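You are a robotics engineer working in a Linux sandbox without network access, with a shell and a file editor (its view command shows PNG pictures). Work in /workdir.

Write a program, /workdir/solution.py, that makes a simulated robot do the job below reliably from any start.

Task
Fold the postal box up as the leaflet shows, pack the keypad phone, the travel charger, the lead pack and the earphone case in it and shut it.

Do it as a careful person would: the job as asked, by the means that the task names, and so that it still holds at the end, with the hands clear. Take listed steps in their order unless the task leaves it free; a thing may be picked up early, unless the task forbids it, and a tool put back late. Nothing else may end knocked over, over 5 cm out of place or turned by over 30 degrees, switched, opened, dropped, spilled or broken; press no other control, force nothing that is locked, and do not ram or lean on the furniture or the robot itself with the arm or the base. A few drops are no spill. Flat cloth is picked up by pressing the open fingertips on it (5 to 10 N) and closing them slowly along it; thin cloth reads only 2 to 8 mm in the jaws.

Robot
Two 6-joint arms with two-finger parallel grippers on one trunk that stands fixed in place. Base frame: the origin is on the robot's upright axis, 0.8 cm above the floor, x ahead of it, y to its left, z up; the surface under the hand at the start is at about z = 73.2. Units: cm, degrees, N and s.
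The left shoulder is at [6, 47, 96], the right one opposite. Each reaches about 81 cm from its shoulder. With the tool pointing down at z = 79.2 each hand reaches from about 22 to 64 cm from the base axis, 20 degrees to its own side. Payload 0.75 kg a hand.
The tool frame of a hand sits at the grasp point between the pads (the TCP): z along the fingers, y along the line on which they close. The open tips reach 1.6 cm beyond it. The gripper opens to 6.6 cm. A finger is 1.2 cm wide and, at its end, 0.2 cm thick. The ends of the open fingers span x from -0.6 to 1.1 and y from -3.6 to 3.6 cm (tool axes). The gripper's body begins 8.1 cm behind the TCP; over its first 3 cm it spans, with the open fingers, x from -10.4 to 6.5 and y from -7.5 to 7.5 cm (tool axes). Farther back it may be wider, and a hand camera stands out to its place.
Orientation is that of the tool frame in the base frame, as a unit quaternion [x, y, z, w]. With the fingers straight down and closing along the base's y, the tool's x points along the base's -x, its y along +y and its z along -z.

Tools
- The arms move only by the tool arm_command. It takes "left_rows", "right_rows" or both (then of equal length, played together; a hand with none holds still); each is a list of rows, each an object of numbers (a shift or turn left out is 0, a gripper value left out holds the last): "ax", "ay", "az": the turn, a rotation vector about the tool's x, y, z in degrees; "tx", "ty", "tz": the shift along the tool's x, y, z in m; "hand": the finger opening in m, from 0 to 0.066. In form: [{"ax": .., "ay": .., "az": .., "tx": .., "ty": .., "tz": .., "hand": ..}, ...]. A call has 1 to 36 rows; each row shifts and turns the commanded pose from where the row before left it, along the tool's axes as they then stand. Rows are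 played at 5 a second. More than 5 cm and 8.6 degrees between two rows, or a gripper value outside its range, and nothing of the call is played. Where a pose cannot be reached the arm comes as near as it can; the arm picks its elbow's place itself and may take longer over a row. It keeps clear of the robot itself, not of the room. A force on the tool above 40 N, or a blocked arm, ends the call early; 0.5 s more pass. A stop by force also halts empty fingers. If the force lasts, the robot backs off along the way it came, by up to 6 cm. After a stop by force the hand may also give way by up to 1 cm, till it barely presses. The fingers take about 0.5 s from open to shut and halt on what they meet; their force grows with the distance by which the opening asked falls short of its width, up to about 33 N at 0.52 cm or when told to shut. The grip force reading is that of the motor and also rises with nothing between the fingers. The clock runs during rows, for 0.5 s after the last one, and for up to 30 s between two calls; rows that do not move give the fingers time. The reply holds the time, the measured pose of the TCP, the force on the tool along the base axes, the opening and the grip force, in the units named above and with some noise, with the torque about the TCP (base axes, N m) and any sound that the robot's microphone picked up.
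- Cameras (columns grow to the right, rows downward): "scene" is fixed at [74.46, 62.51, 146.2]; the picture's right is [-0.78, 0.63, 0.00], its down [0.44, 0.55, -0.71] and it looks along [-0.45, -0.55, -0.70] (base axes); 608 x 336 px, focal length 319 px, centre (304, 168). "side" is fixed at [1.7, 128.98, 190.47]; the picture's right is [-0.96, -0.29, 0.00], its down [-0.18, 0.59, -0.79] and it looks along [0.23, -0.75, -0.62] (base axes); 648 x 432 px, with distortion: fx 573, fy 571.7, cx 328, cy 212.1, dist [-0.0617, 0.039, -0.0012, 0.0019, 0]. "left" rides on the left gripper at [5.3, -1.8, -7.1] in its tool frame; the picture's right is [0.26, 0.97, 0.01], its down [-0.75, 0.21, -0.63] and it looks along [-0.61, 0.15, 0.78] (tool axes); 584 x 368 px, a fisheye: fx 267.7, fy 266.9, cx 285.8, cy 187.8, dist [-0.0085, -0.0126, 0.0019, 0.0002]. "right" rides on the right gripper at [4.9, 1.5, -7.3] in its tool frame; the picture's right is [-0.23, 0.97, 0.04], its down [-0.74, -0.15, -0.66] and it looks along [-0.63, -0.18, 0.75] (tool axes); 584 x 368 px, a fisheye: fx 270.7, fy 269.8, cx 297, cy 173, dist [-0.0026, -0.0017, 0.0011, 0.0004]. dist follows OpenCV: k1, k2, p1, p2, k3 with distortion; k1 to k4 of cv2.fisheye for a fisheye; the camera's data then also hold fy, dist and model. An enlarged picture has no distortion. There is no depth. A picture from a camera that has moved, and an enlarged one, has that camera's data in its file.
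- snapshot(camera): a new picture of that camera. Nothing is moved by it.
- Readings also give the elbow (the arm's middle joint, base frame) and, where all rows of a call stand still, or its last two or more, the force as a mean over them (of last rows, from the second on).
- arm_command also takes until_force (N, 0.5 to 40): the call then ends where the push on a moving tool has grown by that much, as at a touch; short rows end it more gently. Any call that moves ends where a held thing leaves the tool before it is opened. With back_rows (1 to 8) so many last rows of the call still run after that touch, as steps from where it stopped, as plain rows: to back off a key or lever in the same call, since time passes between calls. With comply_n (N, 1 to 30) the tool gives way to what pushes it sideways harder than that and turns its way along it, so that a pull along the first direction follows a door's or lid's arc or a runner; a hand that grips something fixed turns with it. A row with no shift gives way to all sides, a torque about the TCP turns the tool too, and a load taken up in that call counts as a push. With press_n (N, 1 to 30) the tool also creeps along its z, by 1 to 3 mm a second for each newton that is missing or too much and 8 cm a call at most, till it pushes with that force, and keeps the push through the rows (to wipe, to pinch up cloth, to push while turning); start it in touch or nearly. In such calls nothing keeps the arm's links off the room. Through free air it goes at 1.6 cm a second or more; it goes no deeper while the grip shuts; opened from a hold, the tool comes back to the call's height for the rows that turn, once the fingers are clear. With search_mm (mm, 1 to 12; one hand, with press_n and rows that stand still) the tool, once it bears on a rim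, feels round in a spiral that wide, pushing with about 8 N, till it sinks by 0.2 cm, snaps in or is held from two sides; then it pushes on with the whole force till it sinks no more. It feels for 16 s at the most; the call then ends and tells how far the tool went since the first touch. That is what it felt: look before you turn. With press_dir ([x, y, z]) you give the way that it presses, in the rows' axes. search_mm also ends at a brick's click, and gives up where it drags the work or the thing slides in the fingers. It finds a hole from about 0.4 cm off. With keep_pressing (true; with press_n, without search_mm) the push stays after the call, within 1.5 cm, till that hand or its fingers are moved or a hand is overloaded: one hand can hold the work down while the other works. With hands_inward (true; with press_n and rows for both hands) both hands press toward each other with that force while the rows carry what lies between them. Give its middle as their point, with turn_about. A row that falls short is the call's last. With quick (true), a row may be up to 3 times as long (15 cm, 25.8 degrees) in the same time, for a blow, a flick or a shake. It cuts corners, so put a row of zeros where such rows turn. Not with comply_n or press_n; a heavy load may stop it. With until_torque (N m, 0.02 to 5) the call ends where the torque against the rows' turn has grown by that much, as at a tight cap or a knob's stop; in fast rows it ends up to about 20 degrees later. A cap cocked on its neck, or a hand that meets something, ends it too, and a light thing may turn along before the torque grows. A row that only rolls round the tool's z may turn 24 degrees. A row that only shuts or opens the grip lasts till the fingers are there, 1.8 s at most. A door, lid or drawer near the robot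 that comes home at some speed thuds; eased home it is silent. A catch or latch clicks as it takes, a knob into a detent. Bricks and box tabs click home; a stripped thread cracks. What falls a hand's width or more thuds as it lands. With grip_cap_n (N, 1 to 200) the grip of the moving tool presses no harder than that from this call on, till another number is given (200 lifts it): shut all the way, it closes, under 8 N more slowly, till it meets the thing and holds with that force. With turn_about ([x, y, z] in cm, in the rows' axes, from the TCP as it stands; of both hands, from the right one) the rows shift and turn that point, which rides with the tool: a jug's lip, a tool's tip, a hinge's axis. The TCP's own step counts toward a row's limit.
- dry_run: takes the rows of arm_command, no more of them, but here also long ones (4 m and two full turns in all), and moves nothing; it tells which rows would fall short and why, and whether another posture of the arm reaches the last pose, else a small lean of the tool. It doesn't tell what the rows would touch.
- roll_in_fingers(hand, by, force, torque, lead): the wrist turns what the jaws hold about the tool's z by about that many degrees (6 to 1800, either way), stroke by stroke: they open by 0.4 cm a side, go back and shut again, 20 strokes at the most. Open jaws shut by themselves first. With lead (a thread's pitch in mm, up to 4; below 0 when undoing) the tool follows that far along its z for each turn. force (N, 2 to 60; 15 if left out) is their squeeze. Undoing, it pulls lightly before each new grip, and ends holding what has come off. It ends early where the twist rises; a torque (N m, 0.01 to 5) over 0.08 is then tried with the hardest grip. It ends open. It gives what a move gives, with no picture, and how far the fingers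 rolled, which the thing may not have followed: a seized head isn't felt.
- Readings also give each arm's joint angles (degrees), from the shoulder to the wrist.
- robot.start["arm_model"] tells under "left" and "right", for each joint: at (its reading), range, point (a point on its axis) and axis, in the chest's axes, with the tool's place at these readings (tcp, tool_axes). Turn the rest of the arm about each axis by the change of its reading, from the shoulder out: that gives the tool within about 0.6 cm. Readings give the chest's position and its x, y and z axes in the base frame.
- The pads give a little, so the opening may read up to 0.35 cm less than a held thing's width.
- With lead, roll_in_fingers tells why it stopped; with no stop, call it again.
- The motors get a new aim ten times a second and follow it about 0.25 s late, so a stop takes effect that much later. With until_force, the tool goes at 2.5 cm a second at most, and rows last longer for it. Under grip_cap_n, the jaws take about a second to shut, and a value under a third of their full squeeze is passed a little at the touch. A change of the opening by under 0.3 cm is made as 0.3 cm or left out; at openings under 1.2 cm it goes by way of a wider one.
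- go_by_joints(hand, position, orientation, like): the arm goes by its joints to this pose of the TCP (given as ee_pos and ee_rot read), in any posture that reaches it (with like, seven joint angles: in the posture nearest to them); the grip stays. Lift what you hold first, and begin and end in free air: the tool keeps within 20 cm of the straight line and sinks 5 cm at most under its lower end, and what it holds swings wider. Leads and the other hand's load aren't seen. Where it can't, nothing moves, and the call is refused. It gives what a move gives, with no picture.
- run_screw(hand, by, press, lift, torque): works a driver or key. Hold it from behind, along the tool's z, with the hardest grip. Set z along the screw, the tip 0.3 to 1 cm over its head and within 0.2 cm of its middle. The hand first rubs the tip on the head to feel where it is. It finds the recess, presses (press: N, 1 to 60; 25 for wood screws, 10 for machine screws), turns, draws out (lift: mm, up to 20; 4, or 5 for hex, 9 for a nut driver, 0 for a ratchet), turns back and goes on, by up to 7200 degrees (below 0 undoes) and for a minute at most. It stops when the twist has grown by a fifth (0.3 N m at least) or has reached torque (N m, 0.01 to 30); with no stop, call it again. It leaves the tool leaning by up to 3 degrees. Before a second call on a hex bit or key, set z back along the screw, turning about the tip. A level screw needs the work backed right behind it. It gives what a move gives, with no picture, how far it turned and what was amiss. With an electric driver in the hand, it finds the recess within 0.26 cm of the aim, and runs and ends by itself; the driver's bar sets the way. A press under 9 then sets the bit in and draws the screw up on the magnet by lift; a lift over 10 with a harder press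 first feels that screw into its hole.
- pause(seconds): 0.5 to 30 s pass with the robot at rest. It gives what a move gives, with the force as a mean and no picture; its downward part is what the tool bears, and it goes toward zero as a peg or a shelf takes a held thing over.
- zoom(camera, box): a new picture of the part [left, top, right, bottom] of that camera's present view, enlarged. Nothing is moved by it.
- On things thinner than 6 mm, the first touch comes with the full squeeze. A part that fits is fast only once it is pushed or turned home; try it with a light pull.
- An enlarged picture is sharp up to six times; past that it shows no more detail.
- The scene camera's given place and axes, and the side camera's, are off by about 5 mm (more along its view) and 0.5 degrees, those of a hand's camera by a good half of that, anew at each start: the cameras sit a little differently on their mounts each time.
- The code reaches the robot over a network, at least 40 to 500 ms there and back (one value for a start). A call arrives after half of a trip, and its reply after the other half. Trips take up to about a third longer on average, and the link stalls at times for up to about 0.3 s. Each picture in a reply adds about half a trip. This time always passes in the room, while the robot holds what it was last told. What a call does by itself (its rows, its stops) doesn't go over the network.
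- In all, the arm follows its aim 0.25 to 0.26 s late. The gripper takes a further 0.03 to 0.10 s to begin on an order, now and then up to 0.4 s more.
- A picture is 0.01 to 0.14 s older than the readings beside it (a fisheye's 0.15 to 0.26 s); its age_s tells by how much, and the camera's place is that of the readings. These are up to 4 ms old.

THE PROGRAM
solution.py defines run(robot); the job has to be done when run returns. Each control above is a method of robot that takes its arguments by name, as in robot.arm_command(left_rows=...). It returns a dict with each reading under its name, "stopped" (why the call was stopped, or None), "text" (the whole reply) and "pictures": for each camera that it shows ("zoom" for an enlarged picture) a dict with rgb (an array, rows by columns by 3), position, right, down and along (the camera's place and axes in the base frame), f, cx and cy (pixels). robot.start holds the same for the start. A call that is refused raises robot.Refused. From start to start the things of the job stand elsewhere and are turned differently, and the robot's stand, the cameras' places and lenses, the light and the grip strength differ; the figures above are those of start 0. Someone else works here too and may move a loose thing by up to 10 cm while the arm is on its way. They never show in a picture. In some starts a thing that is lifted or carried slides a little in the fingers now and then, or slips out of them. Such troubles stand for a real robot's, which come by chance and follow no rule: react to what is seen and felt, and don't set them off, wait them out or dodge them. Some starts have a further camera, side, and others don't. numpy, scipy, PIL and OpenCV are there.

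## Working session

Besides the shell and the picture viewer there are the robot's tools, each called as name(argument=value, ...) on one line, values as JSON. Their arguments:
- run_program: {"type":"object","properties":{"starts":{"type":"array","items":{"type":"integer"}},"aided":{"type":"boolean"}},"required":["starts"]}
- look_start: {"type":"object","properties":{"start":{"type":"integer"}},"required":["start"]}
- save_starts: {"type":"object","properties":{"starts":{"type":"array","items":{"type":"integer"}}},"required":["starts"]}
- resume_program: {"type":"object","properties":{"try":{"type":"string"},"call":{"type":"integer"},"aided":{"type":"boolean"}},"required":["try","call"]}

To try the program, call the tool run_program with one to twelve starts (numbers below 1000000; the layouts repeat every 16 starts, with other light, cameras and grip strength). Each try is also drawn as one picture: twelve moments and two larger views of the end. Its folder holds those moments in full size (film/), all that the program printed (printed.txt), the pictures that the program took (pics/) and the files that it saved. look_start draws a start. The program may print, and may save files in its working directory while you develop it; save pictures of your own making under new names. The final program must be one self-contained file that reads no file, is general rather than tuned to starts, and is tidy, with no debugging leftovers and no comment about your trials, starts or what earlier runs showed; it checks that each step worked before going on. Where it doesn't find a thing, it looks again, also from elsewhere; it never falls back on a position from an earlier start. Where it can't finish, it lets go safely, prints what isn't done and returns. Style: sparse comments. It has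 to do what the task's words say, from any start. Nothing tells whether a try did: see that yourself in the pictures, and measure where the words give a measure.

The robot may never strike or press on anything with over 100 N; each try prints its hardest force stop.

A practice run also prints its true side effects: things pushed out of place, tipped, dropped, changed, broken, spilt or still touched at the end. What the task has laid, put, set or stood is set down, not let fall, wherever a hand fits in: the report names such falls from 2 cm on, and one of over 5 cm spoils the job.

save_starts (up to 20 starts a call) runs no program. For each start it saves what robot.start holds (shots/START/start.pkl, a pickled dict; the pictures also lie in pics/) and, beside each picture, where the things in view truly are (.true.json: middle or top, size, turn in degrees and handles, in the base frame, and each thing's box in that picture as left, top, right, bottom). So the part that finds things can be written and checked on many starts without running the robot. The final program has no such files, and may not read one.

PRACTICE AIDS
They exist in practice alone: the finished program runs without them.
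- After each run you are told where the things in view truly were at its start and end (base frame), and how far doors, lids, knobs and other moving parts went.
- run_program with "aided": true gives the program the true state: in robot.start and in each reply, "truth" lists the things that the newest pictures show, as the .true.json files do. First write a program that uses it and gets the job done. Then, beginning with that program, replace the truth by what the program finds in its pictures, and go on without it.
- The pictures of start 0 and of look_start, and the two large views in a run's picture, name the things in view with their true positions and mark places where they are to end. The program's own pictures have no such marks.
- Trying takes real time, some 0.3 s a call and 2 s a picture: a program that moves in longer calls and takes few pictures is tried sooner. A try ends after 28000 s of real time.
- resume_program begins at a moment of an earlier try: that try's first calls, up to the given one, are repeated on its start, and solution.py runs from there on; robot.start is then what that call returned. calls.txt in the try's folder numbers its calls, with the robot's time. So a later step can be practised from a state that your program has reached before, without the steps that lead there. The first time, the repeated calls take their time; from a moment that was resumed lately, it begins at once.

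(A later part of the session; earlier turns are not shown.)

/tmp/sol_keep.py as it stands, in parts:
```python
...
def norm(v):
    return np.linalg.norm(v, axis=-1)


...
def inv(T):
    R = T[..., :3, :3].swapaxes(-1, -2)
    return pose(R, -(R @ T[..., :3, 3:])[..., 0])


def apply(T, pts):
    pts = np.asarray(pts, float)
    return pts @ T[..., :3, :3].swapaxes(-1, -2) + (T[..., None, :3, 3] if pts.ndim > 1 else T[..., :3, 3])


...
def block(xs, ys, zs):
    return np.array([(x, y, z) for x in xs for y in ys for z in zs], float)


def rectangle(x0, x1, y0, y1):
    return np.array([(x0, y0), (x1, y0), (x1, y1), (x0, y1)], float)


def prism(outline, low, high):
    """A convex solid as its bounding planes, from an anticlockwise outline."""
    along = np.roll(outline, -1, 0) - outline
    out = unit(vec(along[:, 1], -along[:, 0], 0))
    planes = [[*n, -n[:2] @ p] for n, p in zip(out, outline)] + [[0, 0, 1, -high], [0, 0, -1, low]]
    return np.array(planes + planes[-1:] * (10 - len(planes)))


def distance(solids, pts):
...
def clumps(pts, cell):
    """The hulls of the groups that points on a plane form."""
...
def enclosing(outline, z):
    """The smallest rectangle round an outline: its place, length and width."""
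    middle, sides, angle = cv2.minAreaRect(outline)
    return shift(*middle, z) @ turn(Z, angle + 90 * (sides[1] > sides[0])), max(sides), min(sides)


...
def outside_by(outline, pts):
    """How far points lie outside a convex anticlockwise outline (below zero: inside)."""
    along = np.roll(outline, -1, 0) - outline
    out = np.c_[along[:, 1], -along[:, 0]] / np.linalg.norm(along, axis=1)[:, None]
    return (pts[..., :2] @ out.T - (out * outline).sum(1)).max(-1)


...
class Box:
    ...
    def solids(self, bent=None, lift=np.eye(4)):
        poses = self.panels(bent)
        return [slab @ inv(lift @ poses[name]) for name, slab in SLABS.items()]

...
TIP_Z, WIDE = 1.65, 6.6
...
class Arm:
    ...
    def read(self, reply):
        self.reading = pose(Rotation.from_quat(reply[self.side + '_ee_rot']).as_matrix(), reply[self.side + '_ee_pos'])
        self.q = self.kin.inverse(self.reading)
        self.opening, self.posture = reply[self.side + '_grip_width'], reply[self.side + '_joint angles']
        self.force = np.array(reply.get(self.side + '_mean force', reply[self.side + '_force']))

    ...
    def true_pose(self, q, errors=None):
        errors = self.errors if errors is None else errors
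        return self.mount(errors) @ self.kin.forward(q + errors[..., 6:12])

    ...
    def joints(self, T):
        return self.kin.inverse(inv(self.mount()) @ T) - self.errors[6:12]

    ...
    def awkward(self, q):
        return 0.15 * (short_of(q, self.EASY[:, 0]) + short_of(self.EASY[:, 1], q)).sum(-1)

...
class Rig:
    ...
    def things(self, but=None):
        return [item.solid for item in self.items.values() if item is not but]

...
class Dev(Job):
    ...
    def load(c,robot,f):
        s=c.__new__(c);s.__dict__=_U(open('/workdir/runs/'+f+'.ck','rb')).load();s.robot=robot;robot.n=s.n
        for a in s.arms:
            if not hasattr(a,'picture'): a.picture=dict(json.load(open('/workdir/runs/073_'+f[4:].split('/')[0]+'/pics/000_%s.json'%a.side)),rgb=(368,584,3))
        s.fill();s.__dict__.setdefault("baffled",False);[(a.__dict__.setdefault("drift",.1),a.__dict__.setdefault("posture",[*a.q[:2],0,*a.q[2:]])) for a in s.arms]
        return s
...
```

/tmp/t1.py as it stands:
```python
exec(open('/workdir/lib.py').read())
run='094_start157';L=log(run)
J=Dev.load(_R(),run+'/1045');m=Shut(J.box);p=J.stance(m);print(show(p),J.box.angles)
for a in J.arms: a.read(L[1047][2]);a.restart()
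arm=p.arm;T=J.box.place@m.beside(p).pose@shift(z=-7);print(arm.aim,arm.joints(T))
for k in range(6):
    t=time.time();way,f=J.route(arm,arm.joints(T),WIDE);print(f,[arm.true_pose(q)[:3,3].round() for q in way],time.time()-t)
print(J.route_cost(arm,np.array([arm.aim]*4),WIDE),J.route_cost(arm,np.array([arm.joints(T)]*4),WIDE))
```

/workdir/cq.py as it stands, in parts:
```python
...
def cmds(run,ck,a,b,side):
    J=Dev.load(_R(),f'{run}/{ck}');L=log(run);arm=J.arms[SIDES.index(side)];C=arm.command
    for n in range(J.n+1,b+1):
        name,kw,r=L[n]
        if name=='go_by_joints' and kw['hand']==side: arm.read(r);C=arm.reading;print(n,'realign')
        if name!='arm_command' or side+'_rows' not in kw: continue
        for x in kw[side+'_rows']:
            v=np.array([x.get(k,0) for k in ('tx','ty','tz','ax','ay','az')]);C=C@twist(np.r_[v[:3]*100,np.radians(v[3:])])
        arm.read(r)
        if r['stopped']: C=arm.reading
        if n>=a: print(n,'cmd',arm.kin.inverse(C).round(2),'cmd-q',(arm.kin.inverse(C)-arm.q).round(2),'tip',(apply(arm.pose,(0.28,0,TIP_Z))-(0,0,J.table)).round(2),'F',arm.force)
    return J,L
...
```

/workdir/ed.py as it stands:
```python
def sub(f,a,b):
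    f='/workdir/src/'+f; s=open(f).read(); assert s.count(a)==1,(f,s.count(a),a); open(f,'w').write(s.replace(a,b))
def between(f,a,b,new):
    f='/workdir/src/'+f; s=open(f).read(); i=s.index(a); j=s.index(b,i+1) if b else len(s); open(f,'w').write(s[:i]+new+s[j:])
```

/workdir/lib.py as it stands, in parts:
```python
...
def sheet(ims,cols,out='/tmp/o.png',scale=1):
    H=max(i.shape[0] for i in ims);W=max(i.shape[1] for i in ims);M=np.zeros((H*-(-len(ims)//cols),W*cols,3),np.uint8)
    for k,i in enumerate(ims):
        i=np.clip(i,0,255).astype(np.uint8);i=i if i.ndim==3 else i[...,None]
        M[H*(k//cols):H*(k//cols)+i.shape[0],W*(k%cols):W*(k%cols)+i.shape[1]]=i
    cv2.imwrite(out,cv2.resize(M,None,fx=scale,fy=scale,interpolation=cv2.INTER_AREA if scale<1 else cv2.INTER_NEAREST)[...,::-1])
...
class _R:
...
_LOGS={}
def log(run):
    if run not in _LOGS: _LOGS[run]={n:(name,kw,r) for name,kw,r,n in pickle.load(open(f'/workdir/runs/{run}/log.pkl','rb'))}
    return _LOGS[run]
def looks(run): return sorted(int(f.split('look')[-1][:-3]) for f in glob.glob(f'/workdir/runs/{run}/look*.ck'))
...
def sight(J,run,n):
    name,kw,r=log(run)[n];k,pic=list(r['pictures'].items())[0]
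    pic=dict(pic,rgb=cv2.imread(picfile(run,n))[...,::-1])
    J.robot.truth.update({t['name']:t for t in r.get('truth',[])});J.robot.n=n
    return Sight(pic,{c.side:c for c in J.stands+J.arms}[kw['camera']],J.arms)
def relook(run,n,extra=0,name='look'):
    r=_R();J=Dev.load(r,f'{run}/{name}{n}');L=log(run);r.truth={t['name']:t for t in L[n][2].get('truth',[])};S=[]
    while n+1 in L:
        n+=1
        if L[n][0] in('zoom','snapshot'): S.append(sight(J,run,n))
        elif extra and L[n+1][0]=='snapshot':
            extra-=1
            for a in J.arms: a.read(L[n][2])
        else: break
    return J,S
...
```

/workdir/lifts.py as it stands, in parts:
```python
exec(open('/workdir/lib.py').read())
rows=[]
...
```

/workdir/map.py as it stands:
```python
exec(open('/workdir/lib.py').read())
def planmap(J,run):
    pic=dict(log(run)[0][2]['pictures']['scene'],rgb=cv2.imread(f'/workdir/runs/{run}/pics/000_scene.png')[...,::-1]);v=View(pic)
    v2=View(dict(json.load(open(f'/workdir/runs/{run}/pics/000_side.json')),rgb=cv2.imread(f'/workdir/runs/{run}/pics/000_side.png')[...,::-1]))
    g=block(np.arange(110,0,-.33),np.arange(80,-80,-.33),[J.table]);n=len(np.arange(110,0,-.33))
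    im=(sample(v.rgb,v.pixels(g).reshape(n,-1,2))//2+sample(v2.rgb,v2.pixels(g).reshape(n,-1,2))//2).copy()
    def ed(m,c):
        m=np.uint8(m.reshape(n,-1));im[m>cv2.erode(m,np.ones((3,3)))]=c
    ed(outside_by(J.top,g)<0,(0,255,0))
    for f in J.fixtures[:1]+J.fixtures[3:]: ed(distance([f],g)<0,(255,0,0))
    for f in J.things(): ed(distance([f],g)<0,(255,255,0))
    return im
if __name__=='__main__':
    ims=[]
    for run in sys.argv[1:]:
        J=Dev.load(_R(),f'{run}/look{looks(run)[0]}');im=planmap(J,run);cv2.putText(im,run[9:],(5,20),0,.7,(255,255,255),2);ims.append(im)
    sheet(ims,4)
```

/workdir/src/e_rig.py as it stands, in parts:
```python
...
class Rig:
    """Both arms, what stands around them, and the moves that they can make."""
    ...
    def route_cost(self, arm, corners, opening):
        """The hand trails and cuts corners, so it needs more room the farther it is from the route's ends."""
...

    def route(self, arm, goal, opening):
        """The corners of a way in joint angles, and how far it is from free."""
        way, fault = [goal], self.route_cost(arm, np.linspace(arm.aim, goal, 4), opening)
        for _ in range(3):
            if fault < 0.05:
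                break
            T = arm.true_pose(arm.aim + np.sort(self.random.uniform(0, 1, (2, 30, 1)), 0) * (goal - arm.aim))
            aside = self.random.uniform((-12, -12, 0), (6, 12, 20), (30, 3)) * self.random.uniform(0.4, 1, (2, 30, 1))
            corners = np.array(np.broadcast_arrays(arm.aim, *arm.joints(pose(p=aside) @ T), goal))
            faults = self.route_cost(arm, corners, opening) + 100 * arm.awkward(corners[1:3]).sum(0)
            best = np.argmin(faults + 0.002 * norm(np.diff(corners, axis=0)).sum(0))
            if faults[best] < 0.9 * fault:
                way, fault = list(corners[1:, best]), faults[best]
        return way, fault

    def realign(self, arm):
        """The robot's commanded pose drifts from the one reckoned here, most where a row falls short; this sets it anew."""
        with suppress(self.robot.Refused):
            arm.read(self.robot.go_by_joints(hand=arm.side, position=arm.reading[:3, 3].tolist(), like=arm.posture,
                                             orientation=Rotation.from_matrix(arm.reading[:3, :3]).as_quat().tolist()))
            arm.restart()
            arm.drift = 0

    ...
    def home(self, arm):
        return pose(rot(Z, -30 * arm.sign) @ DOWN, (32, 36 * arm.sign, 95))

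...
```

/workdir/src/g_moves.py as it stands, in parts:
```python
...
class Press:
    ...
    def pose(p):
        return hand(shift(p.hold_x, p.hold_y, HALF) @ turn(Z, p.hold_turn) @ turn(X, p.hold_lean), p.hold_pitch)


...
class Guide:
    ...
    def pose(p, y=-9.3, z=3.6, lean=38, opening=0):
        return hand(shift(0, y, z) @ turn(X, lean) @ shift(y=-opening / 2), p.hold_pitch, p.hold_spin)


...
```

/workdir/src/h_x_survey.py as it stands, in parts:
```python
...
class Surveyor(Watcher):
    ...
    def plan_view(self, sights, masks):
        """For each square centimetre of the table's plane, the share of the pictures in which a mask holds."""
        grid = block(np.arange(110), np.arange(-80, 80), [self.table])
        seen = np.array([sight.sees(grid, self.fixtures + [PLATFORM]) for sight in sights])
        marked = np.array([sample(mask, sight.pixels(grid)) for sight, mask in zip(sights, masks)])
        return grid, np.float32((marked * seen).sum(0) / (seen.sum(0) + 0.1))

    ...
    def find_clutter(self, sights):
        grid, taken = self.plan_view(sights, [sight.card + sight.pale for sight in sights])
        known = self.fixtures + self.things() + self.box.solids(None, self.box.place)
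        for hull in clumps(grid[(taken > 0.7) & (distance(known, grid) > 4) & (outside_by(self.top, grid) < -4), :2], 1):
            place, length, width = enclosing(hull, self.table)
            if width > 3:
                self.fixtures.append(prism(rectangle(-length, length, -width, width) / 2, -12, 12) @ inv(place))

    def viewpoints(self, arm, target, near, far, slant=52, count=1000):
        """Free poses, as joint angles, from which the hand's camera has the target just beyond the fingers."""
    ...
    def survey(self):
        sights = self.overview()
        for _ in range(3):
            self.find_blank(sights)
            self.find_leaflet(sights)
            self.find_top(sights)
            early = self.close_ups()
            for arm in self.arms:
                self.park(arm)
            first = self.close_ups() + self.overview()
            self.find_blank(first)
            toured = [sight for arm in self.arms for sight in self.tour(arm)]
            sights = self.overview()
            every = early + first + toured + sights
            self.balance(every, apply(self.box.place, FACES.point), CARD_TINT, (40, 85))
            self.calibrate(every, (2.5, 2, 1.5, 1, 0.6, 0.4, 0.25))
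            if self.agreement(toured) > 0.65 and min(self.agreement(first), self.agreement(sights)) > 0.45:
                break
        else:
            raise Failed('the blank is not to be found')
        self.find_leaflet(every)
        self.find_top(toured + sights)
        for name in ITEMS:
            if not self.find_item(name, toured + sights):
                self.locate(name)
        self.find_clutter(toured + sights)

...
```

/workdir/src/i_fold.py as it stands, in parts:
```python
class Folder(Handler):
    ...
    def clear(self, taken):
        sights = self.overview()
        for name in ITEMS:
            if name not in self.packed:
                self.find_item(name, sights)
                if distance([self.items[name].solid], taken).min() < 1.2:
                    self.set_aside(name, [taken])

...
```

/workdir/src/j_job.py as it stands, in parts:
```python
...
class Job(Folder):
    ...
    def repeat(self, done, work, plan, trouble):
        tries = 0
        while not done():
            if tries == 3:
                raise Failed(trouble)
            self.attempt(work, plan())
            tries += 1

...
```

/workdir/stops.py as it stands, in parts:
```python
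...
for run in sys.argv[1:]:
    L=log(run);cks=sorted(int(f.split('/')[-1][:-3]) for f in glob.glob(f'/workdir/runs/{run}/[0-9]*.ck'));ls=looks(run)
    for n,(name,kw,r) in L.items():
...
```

resume_program(try="094_start148", call=765)

```text
start 148: the program ran to its end; ended at 1642 s after 59 calls; force stops 1, the hardest at 46 N; side effects: od labels0 was pushed out of place; picture: runs/096_start148/film.png
truly, at the start (base frame, cm): postal box middle [31.4, -5.3, 74.6], turned 155.0 degrees; keypad phone middle [34.4, 35.5, 75.2], turned 55.0 degrees; postal box inside top [31.3, -5.4, 74.7], turned 155.0 degrees; travel charger middle [45.7, -45.8, 75.5], turned 134.0 degrees; lead pack middle [48.8, -36.0, 75.5], turned 154.0 degrees; earphone case middle [48.8, 23.0, 75.5], turned -8.0 degrees; postal box left back ear middle [39.0, -21.0, 74.6], turned to 0.0 degrees (shut 90.0, open 0.0); postal box left lid wing middle [33.5, -30.6, 74.6], turned to 0.0 degrees (shut 90.0, open 0.0); postal box inner wall middle [38.4, 9.8, 74.6], turned to -0.0 degrees (shut 90.0, open 0.0); postal box back wall middle [26.7, -15.3, 74.6], turned to -0.0 degrees (shut 90.0, open 0.0); postal box wall top middle [37.2, 7.4, 74.6], turned to -0.0 degrees (shut 90.0, open 0.0); postal box front wall middle [36.1, 4.8, 74.6], turned to -0.0 degrees (shut 90.0, open 0.0); postal box right front ear middle [23.8, 10.7, 74.6], turned to -0.0 degrees (shut 90.0, open 0.0); postal box left side middle [43.7, -11.0, 74.6], turned to 0.0 degrees (shut 90.0, open 0.0); postal box lid middle [22.2, -25.0, 74.6], turned to -0.0 degrees (shut 90.0, open 0.0); postal box right side middle [19.0, 0.5, 74.6], turned to 0.0 degrees (shut 90.0, open 0.0)
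truly, at the end (base frame, cm): postal box middle [50.9, 30.5, 74.6], turned 134.0 degrees; keypad phone middle [29.0, 41.2, 75.2], turned 53.0 degrees; postal box inside top [50.7, 30.4, 74.7], turned 134.0 degrees; travel charger middle [45.7, -45.8, 75.5], turned 134.0 degrees; lead pack middle [54.7, -38.6, 75.5], turned 154.0 degrees; earphone case middle [59.8, 39.6, 75.5], turned -4.0 degrees; postal box right lid wing middle [26.2, 24.3, 74.6], turned to 0.1 degrees (shut 90.0, open 0.0); postal box lid middle [35.2, 15.5, 74.6], turned to 0.0 degrees (shut 90.0, open 0.0); postal box lid flap middle [27.9, 8.4, 74.6], turned to 0.0 degrees (shut 90.0, open 0.0); postal box right back ear middle [38.9, 30.6, 77.0], turned to 85.3 degrees (shut 90.0, open 0.0); postal box back wall middle [42.8, 22.8, 74.6], turned to -0.0 degrees (shut 90.0, open 0.0); postal box left lid wing middle [43.7, 6.1, 74.6], turned to 0.2 degrees (shut 90.0, open 0.0); postal box right side middle [43.1, 38.5, 77.0], turned to 90.1 degrees (shut 90.0, open 0.0); postal box left back ear middle [50.6, 18.7, 77.0], turned to 89.0 degrees (shut 90.0, open 0.0); postal box left side middle [58.6, 22.5, 77.0], turned to 90.5 degrees (shut 90.0, open 0.0); postal box right front ear middle [51.2, 42.2, 77.0], turned to 89.6 degrees (shut 90.0, open 0.0)
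truly, parts that move: postal box left back ear turns from 90 (shut) to 0 (open) degrees: 0 at the start, 0 to 89 on the way, 89 at the end; postal box left lid wing turns from 90 (shut) to 0 (open) degrees: 0 at the start, 0 to 0.2 on the way, 0.2 at the end; postal box inner wall turns from 90 (shut) to 0 (open) degrees: -0 at the start, -0 to 99 on the way, 99 at the end; postal box back wall turns from 90 (shut) to 0 (open) degrees: -0 at the start, -0 to -0 on the way, -0 at the end; postal box wall top turns from 90 (shut) to 0 (open) degrees: -0 at the start, -0 to 80.1 on the way, 80.1 at the end; postal box front wall turns from 90 (shut) to 0 (open) degrees: -0 at the start, -0 to -0 on the way, -0 at the end; postal box right front ear turns from 90 (shut) to 0 (open) degrees: -0 at the start, -0 to 89.6 on the way, 89.6 at the end; postal box left side turns from 90 (shut) to 0 (open) degrees: 0 at the start, 0 to 90.5 on the way, 90.5 at the end
```

```bash
cd /workdir; cat runs/096_start148/dev.txt | tr -s ' ' | head -60
```

```text
 plan along=-0.1 pitch=22.1 lean=-28.8 last_lean=-11.8 spin=0.0 hx=-1.3 hy=20.2 hturn=1.7 hlean=-34.3 hpitch=-17.0 fault=0.2 score=0.4 left
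 look 779 [50.3 29.9] 128.0 d0.00 ag0.86 
VAR -4 0 1.0
gap 0.92 [0.22 0.62] F [-1. 1. 5.] q [ 30.61 20.68 133.35 33.75 38.58 38.43] cmd-q [ 0.46 -0.02 -0.06 0.64 -0.15 -0.49]
gap 0.69 [0.62 1.08] F [ 2. -5. -7.] q [ 30.64 19.83 133.32 33.65 38.82 38.74] cmd-q [ 0.43 -0.93 -0.01 -0.01 0.22 0.44]
gap 0.66 [0.98 1.44] F [ 3. -3. -6.] q [ 30.69 19.15 133.31 33.22 39.37 39.46] cmd-q [ 0.38 -0.83 0. -0.02 0.14 0.27]
gap 0.59 [0.94 1.38] F [-3. 7. 4.] q [ 31. 19.36 133.09 33.09 39.47 40.01] cmd-q [ 0.24 0.34 -0.85 0. 0.19 0.06]
gap 0.25 [0.82 1.26] F [-1. 8. 2.] q [ 31.16 19.88 132.42 33.04 39.44 40.39] cmd-q [ 0.25 0.04 -0.65 -0.06 0.38 0.02]
gap 0.18 [0.84 1.26] F [-2. 8. 4.] q [ 31.17 20. 132.15 32.82 39.7 40.62] cmd-q [ 0.4 0.14 -0.84 0.04 0.27 0.12]
VAR -15 6 0
gap 0.73 [0.38 2.1 ] F [1. 2. 4.] q [ 27.32 16.89 141.11 54.32 32.47 13.03] cmd-q [ 0.36 0.37 -0.54 -0.13 -0.01 -0.25]
gap 0.85 [-0.04 1.66] F [0. 2. 4.] q [ 27.77 17.55 141.19 54.54 31.41 12.17] cmd-q [-0.1 0.32 -0.57 -0.26 0.46 -0.25]
gap 0.88 [-0.09 1.62] F [-0. 7. 16.] q [ 27.74 17.68 141.15 54.51 31.53 11.79] cmd-q [-0.07 0.79 -0.49 -0.13 -0.25 -0.73]
gap 0.85 [-0.09 1.58] F [ 0. 14. 18.] q [ 27.62 17.76 141.08 54.53 31.53 12.66] cmd-q [ 0.28 0.77 -0.98 0.96 -0.39 -0.6 ]
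gap 0.84 [-0.09 1.57] F [ 3. 20. 25.] q [ 27.52 17.83 141.03 54.59 31.6 12.88] cmd-q [ 0.6 0.76 -1.48 2.01 -0.63 -0.49]
stopped in row 1 (left hand): the force on the tool passed its limit at 46 N (the readings are from after the stop); the commanded pose is now the measured one
VAR -4 1.5 0
gap 0.56 [0.29 0.81] F [ 1. -1. 4.] q [ 30.51 20.48 133.29 34.66 38.21 37.39] cmd-q [ 0.42 0.61 -0.07 0.07 0.29 0.33]
gap 0.80 [-0.02 0.44] F [0. 2. 4.] q [ 30.54 21.14 133.33 34.66 38.11 37.17] cmd-q [ 0.39 0.38 -0.15 0.26 -0. 0.13]
gap 0.80 [-0.12 0.33] F [ 0. 7. 13.] q [ 30.64 21.36 133.26 34.62 38.02 37.16] cmd-q [ 0.28 0.6 -0.14 0.49 -0.3 -0.29]
gap 0.78 [-0.13 0.31] F [ 2. 16. 17.] q [ 30.38 21.48 133.22 34.98 38.13 37.1 ] cmd-q [ 0.73 0.55 -1.18 1.23 -0.69 0.72]
gap 0.34 [-0.12 0.33] F [ 2. 17. 14.] q [ 30.4 21.67 132.84 35.86 37.97 37.73] cmd-q [ 0.91 0.42 -1.37 1.47 -0.81 0.38]
gap -1.34 [-0.03 0.65] F [-1. 8. 4.] q [ 31.22 21.94 131.36 37.86 36.92 37.83] cmd-q [ 0.28 0.22 -0.47 0.59 -0.03 0.56]
gap -1.88 [0.04 0.77] F [-1. 8. 4.] q [ 31.19 22.06 130.97 39.19 36.72 37.95] cmd-q [ 0.5 0.16 -0.67 0.37 -0.12 0.72]
VAR -15 1.5 0
gap 1.01 [0.18 1.83] F [-0. 6. 6.] q [ 27.43 17.34 141.06 53.47 32.57 13.38] cmd-q [ 0.48 0.17 -0.44 0.16 -0.04 0.34]
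gap 0.96 [0.04 1.7 ] F [-1. 5. 4.] q [ 27.51 17.62 141.08 54.13 32.26 12.73] cmd-q [ 0.39 0.38 -0.45 -0.03 -0.06 0.25]
gap 0.98 [-0.08 1.58] F [-1. 9. 12.] q [ 27.46 17.89 141.07 54.39 32.11 12.32] cmd-q [ 0.44 0.6 -0.45 0.19 -0.23 -0.09]
gap 0.96 [-0.08 1.56] F [ 2. 15. 17.] q [ 27.42 17.96 140.94 54.16 32.23 12.79] cmd-q [ 0.71 0.58 -0.88 1.53 -0.5 0.47]
gap -0.20 [-0.01 1.74] F [-2. 7. 4.] q [ 27.72 18.33 139.97 56.63 31.74 12.98] cmd-q [ 0.63 0.27 -0.46 0.16 -0.17 0.62]
gap -0.87 [0.11 1.91] F [-1. 7. 3.] q [ 28.3 18.36 139.37 57.51 31.4 13.33] cmd-q [ 0.27 0.29 -0.42 0.38 0. 0.63]
gap -1.37 [0.22 2.06] F [-1. 7. 4.] q [ 28.61 18.33 139.07 58.68 31.12 13.69] cmd-q [ 0.18 0.38 -0.68 0.32 0.1 0.62]
```

```bash
cd /workdir; sed -i 's/J.fixtures\[:1\]+J.fixtures\[3:\]/J.fixtures/' map.py; cat > /tmp/t3.py <<'E'
exec(open('/workdir/map.py').read().replace("if __name__=='__main__'","if 0").replace("log(run)[0][2]['pictures']['scene']","json.load(open(f'/workdir/runs/{run}/pics/000_scene.json'))"))
ims=[]
for run in sys.argv[1:]:
    run=run.split('/')[-1]
    J=Dev.load(_R(),f'{run}/look{looks(run)[0]}');im=planmap(J,run);cv2.putText(im,run[9:],(5,20),0,.7,(255,255,255),2);ims.append(im[30:290,30:-30])
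sheet(ims,4)
E
python3 /tmp/t3.py runs/094_*; ls runs/094_start135 | head -5; ls runs/094_start135/pics | wc -l; ls runs/094_start135/log.pkl
```

```text
191.ck
295.ck
324.ck
353.ck
382.ck
486ls: cannot access 'runs/094_start135/log.pkl': No such file or directory
```

View /tmp/o.png

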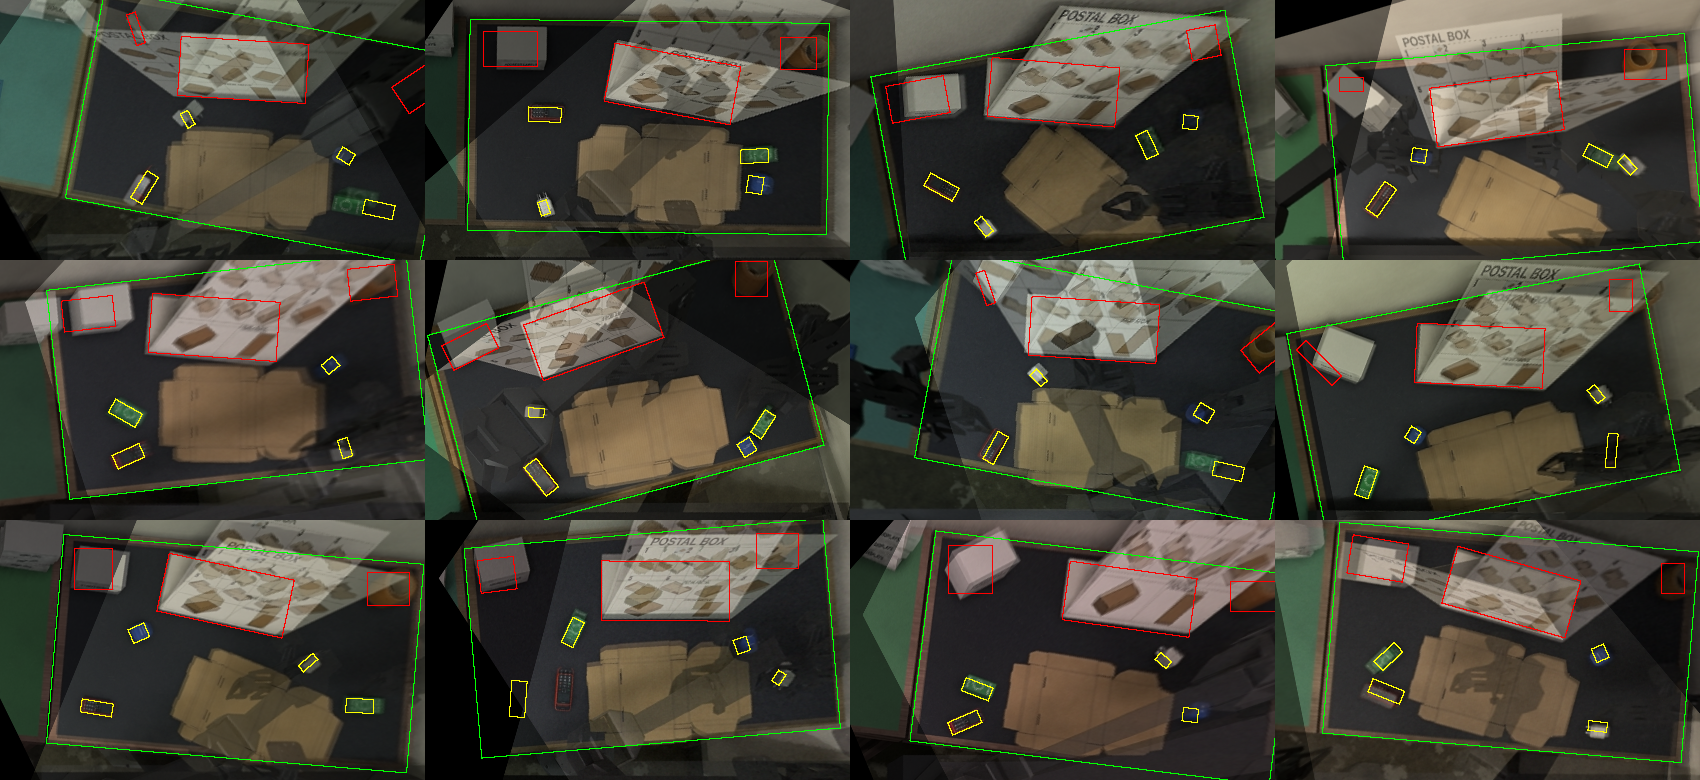

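```bash
cd /workdir; cat > clut.py <<'E'
exec(open('/workdir/lib.py').read())
def surveyed(run):
    J=Dev.load(_R(),f'{run}/look{looks(run)[0]}');J.robot.truth={};L=log(run);S=[]
    end=min(int(f.split('/')[-1][:-3]) for f in glob.glob(f'/workdir/runs/{run}/[0-9]*.ck'))
    for n in range(1,end+1):
        nm,kw,r=L[n]
        if nm=='arm_command':
            for a in J.arms: a.read(r)
        if nm=='snapshot' and n>12 and kw['camera'] in [c.side for c in J.stands+J.arms]: S.append(sight(J,run,n))
    return J,S[:28]
if __name__=='__main__':
  ims=[]
  for run in sys.argv[1:]:
    run=run.split('/')[-1];J,S=surveyed(run);J.fixtures=J.fixtures[:1];_LOGS.clear()
    g,t=J.plan_view(S,[s.card+s.pale for s in S]);g,c=J.plan_view(S,[s.colour[...,1]/np.percentile(s.colour[...,1][s.open>0],15) for s in S])
    J.find_clutter(S)
    im=np.stack([t*255,c*60,c*60],-1).clip(0,255).reshape(110,-1,3)[::-1,::-1].repeat(3,0).repeat(3,1)
    G=block(np.arange(110,0,-1/3)-.67,np.arange(80,-80,-1/3)-.67,[J.table])
    for f in J.fixtures:
        m=np.uint8((distance([f],G)<0).reshape(330,-1));im[m>cv2.erode(m,np.ones((3,3)))]=(255,255,0)
    im=np.uint8(im).copy();cv2.putText(im,run[9:],(35,50),0,.7,(0,255,0),2);ims.append(im[30:270,30:-30])
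  sheet(ims,4)
E
python3 clut.py 094_start148 094_start157 runs/093_*
```

```text
Traceback (most recent call last):
  File "/workdir/clut.py", line 14, in <module>
    run=run.split('/')[-1];J,S=surveyed(run);J.fixtures=J.fixtures[:1];_LOGS.clear()
                               ~~~~~~~~^^^^^
  File "/workdir/clut.py", line 6, in surveyed
    nm,kw,r=L[n]
            ~^^^
KeyError: 47
```

View /tmp/o.png

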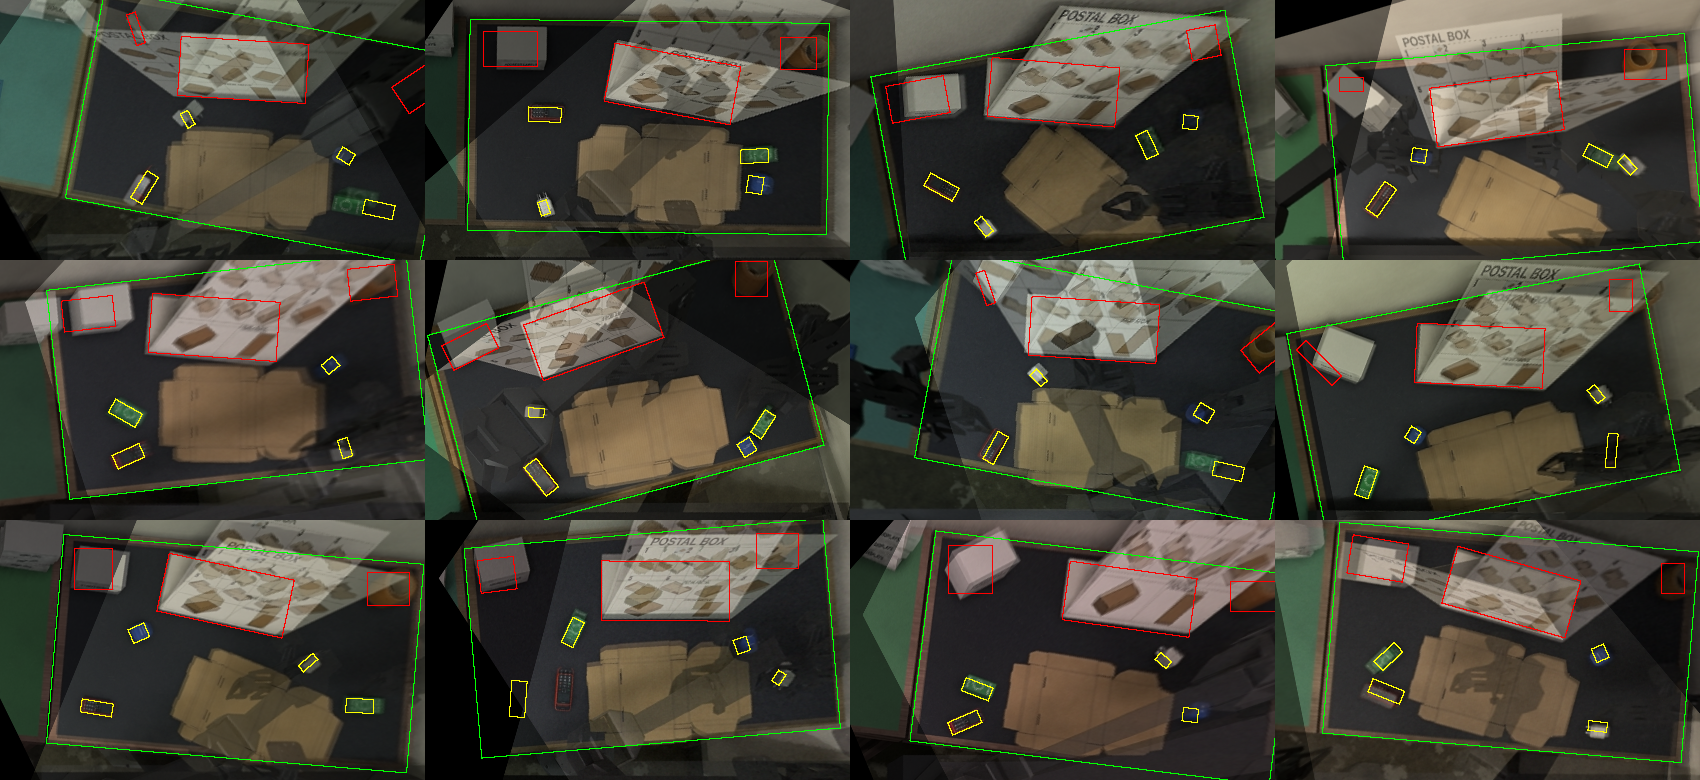

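```bash
cd /workdir; sed -i 's/        nm,kw,r=L\[n\]/        nm,kw,r=L.get(n,(0,0,0))/' clut.py; python3 clut.py 094_start148 094_start157 runs/093_*
```

```text
(no output)
```

View /tmp/o.png

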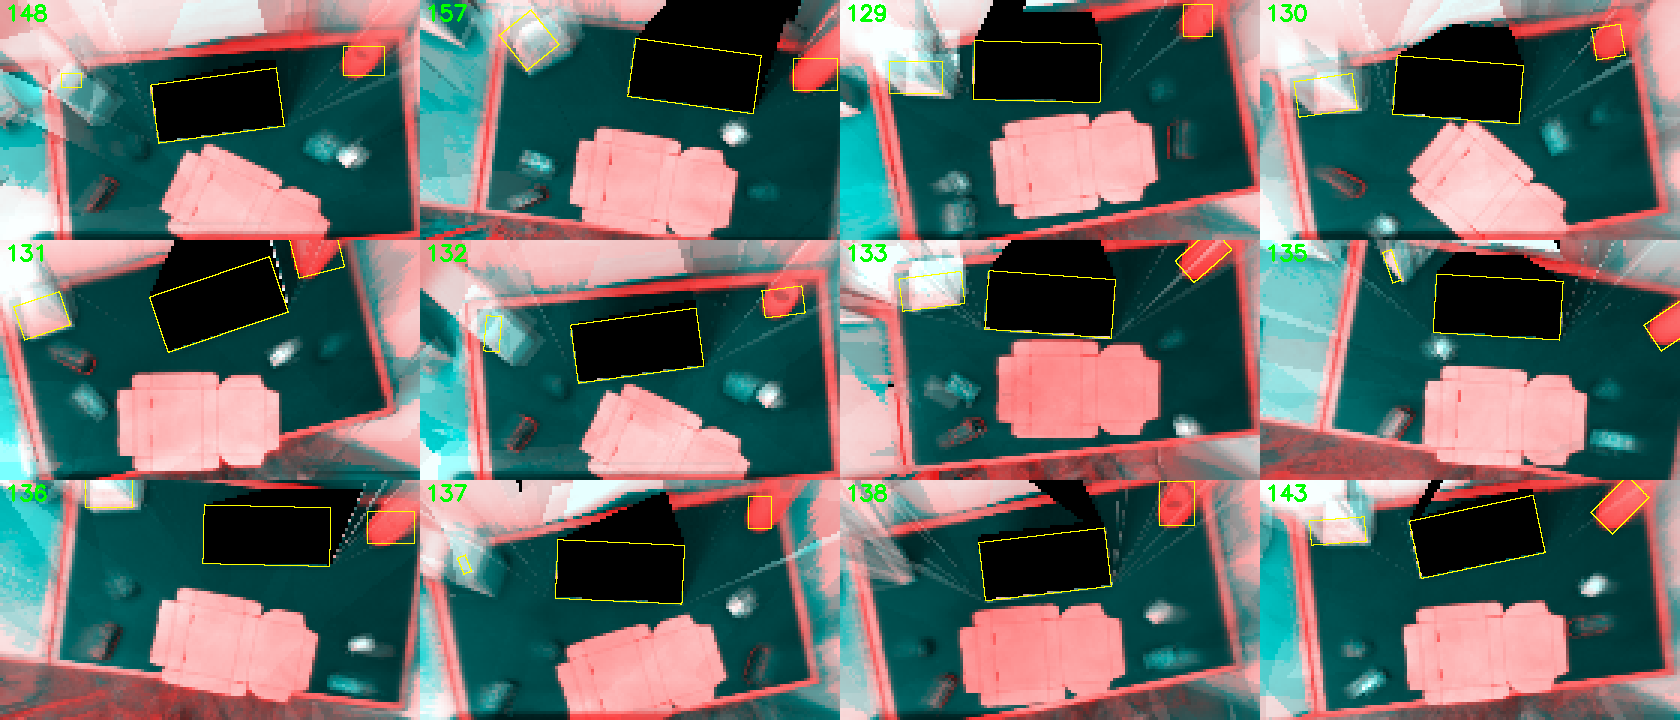

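```bash
cd /workdir; cp -r src /tmp/src_095; python3 - <<'E'
exec(open('ed.py').read())
sub('h_x_survey.py','''        known = self.fixtures + self.things() + self.box.solids(None, self.box.place)
        for hull in clumps(grid[(taken > 0.7) &''','''        taken = cv2.medianBlur(taken.reshape(110, -1), 5).ravel()
        known = self.fixtures + self.things() + self.box.solids(None, self.box.place)
        for hull in clumps(grid[(taken > 0.12) &''')
sub('h_x_survey.py','if width > 3:','if width > 8:')
E
python3 clut.py 094_start148 094_start157 runs/093_* runs/089_start1{05,07,08,09,10,11,12,18}
```

```text
(no output)
```

View /tmp/o.png

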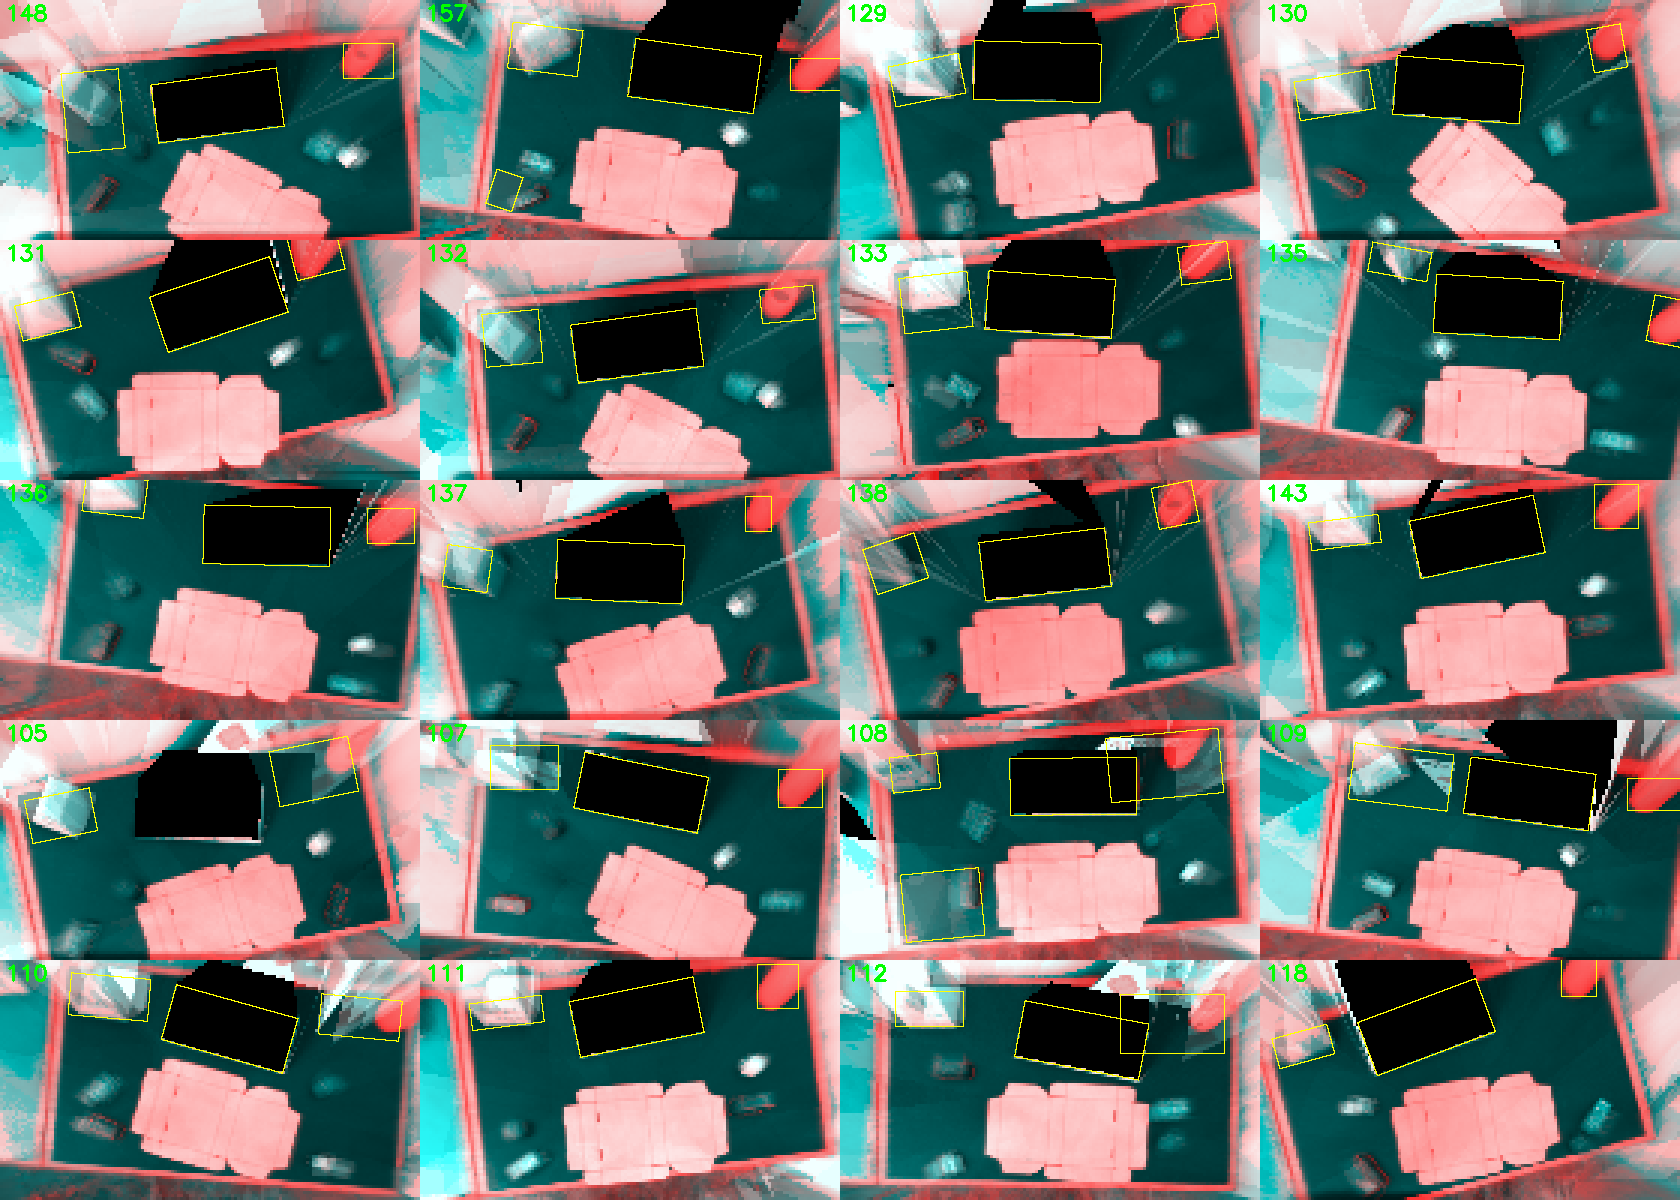

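```bash
cd /workdir; python3 - <<'E'
exec(open('ed.py').read())
between('h_x_survey.py','    def find_clutter','    def viewpoints','''    def find_clutter(self, sights):
        """Other things on the mat are bright from some sides only."""
        grid, share = self.plan_view(sights, [sight.card + sight.pale for sight in sights])
        known = self.fixtures + self.things() + self.box.solids(None, self.box.place)
        share = cv2.medianBlur(share.reshape(110, -1), 5).ravel() * (distance(known, grid) > 4) * (outside_by(self.top, grid) < -4)
        for hull in clumps(grid[share > 0.18, :2], 1):
            place, length, width = enclosing(hull, self.table)
            solid = prism(rectangle(-length, length, -width, width) / 2, -12, 12) @ inv(place)
            if width > 6: print(place[:2,3].round(),round(length),round(width),share[distance([solid], grid) < 0].max().round(2),end='; ')
            if width > 6 and share[distance([solid], grid) < 0].max() > 0.45:
                self.fixtures.append(solid)

''')
E
sed -i 's/    J.find_clutter(S)/    print(run,end=" ");J.find_clutter(S);print()/' clut.py
python3 clut.py 094_start148 094_start157 runs/093_* runs/089_start1{05,07,08,09,10,11,12,18}
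```

```text
094_start148 [64. 41.] 24 15 0.97; [ 79. -53.] 17 10 0.98; 
094_start157 [ 74. -63.] 18 11 0.98; [83. 29.] 22 16 0.97; 
093_start129 [73. 40.] 24 14 0.98; [ 92. -49.] 13 11 0.99; 
093_start130 [68. 46.] 24 13 0.98; [ 83. -47.] 15 11 0.98; 
093_start131 [74. 54.] 18 12 0.99; [ 95. -36.] 17 15 0.97; 
093_start132 [67. 41.] 16 15 0.73; [ 79. -53.] 18 11 0.98; 
093_start133 [82. 38.] 23 12 0.99; [ 93. -52.] 17 11 0.99; 
093_start135 [ 72. -68.] 16 15 0.98; [92. 23.] 19 10 0.92; 
093_start136 [ 83. -61.] 16 12 0.99; [94. 32.] 20 13 0.99; 
093_start137 [70. 54.] 15 14 0.74; [ 88. -43.] 12 9 0.98; 
093_start138 [71. 53.] 15 14 0.62; [ 91. -43.] 14 13 0.98; 
093_start143 [82. 42.] 23 10 0.98; [ 90. -50.] 15 15 0.99; 
089_start105 [68. 49.] 22 15 0.98; [ 83. -35.] 27 18 0.99; 
089_start107 [ 77. -58.] 15 12 0.95; [84. 34.] 23 15 0.97; 
089_start108 [37. 45.] 23 7 0.7; [40. 28.] 18 9 0.48; [ 85. -39.] 38 21 0.98; [82. 45.] 16 11 0.95; 
089_start109 [ 74. -62.] 17 11 0.95; [81. 22.] 33 17 0.98; 
089_start110 [ 81. -51.] 26 14 0.98; [87. 33.] 27 14 0.98; 
089_start111 [82. 41.] 24 9 0.98; [ 90. -50.] 15 14 0.98; 
089_start112 [ 82. -42.] 35 13 0.98; [83. 40.] 23 12 0.98; 
089_start118 [71. 55.] 19 10 0.98; [ 94. -37.] 13 13 0.99; /workdir/src/a_base.py:25: RuntimeWarning: invalid value encountered in divide
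  return v / norm(v)[..., None]
```

```bash
cd /workdir; python3 - <<'E'
exec(open('ed.py').read())
between('h_x_survey.py','            if width > 6: print','                self.fixtures.append(solid)','''            if width > 6 and share[distance([solid], grid) < 0].max() > np.interp(place[0, 3], (50, 62), (0.9, 0.45)):
''')
sub('h_x_survey.py','"""Other things on the mat are bright from some sides only."""','"""Other things on the mat look bright from some sides only; within reach, where a false one would hinder, from all."""')
between('e_rig.py','        for _ in range(3):\n            if fault < 0.05:','        return way, fault','''        bends, least = np.array([(0.3, 0, 0, 8), (0.7, 0, 0, 8)]), 0.9 * fault + 0.002 * norm(goal - arm.aim) + 0.2
        for spread in np.linspace(1, 0.3, 9):
            if fault < 0.05:
                break
            tried = bends[:, None] + spread * self.random.normal(0, (0.2, 6, 7, 6), (2, 24, 4))
            T = pose(p=tried[..., 1:]) @ arm.true_pose(arm.aim + tried[..., :1].clip(0, 1) * (goal - arm.aim))
            corners = np.array(np.broadcast_arrays(arm.aim, *arm.joints(T), goal))
            faults = self.route_cost(arm, corners, opening) + 100 * arm.awkward(corners[1:3]).sum(0)
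            costs = faults + 0.002 * norm(np.diff(corners, axis=0)).sum(0)
            best = costs.argmin()
            if costs[best] < least and faults[best] < 0.95 * fault:
                way, fault, bends, least = list(corners[1:, best]), faults[best], tried[:, best], costs[best]
''')
E
python3 /tmp/t1.py
```

```text
along=-0.0 pitch=-0.0 lean=-62.0 spin=180.0 hpitch=0.1 hspin=180.0 fault=0.0 score=0.0 right {'base': 0.0, 'front': 89.5, 'rim': 84.0, 'inner': 95.0, 'back': 40.6069071930105, 'lid': 0.07403947552162649, 'flap': 63.82751648594361, 'side+': 89.0, 'front ear+': 90.0, 'back ear+': 91.80064464794171, 'wing+': 91.73390405520159, 'side-': 89.0, 'front ear-': 90.0, 'back ear-': 93.27959656078987, 'wing-': 93.57606116072898}
[  57.03   35.24   74.18  -28.52   71.73 -117.65] [ -3.52  32.01 108.36  67.    73.8  -51.68]
0.0 [array([ 36., -26., 111.]), array([ 33., -35.,  95.]), array([ 45., -32.,  86.])] 0.1358785629272461
0.0 [array([ 31., -31., 105.]), array([ 41., -37.,  94.]), array([ 45., -32.,  86.])] 0.14879846572875977
0.0 [array([ 43., -15., 100.]), array([ 43., -30., 104.]), array([ 45., -32.,  86.])] 0.05032086372375488
0.0 [array([25., -5., 92.]), array([ 40., -37., 103.]), array([ 45., -32.,  86.])] 0.14580130577087402
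0.0 [array([ 40., -15., 100.]), array([ 29., -36., 111.]), array([ 45., -32.,  86.])] 0.19080901145935059
0.0 [array([ 47., -22., 108.]), array([ 40., -38.,  94.]), array([ 45., -32.,  86.])] 0.09487628936767578
0.0 0.0
```

```bash
cd /workdir; python3 - <<'E'
exec(open('ed.py').read())
between('e_rig.py','        bends, least =','        return way, fault','''        bends = np.array([(0.3, 0, 0, 6), (0.7, 0, 0, 6)])
        for spread in np.linspace(1, 0.4, 9):
            if fault < 0.05:
                break
            tried = bends[:, None] + spread * self.random.normal(0, (0.2, 6, 7, 6), (2, 24, 4))
            T = pose(p=tried[..., 1:]) @ arm.true_pose(arm.aim + tried[..., :1].clip(0, 1) * (goal - arm.aim))
            corners = np.array(np.broadcast_arrays(arm.aim, *arm.joints(T), goal))
            faults = self.route_cost(arm, corners, opening) + 100 * arm.awkward(corners[1:3]).sum(0)
            best = np.argmin(faults + 0.002 * norm(np.diff(corners, axis=0)).sum(0))
            if faults[best] < 0.95 * fault:
                way, fault, bends = list(corners[1:, best]), faults[best], tried[:, best]
''')
E
cat > /tmp/t4.py <<'E'
exec(open('/workdir/lib.py').read())
import textwrap
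s=open('/tmp/src_095/e_rig.py').read();exec(textwrap.dedent(s[s.index('    def route(self'):s.index('    def realign')]))
R=[]
for ck in ('094_start157/1045','094_start157/915','094_start148/1400','094_start148/1094','094_start157/436','094_start148/1504'):
    J=Dev.load(_R(),ck)
    for a in J.arms: a.aim=a.q=a.joints(J.home(a))
    for a in J.arms:
        Q=J.viewpoints(a,apply(J.box.place,(0,5,0)),18,27);h=a.aim
        for i in range(0,min(len(Q)-1,20),2):
            a.aim=Q[i];row=[J.route_cost(a,np.linspace(Q[i],Q[i+1],4),WIDE)]
            for f in (route,Rig.route):
                t=time.time();w,c=f(J,a,Q[i+1],WIDE);row+=[c,time.time()-t,norm(np.diff([a.aim]+w,axis=0)).sum()]
            R.append(row)
        a.aim=h
R=np.array(R);print(len(R),R.mean(0));print(np.sort(R[:,1])[-12:],np.sort(R[:,4])[-12:])
E
python3 /tmp/t4.py
```

```text
111 [  0.     0.     0.   123.29   0.     0.   123.4 ]
[0. 0. 0. 0. 0. 0. 0. 0. 0. 0. 0. 0.] [0. 0. 0. 0. 0. 0. 0. 0. 0. 0. 0. 0.]
```

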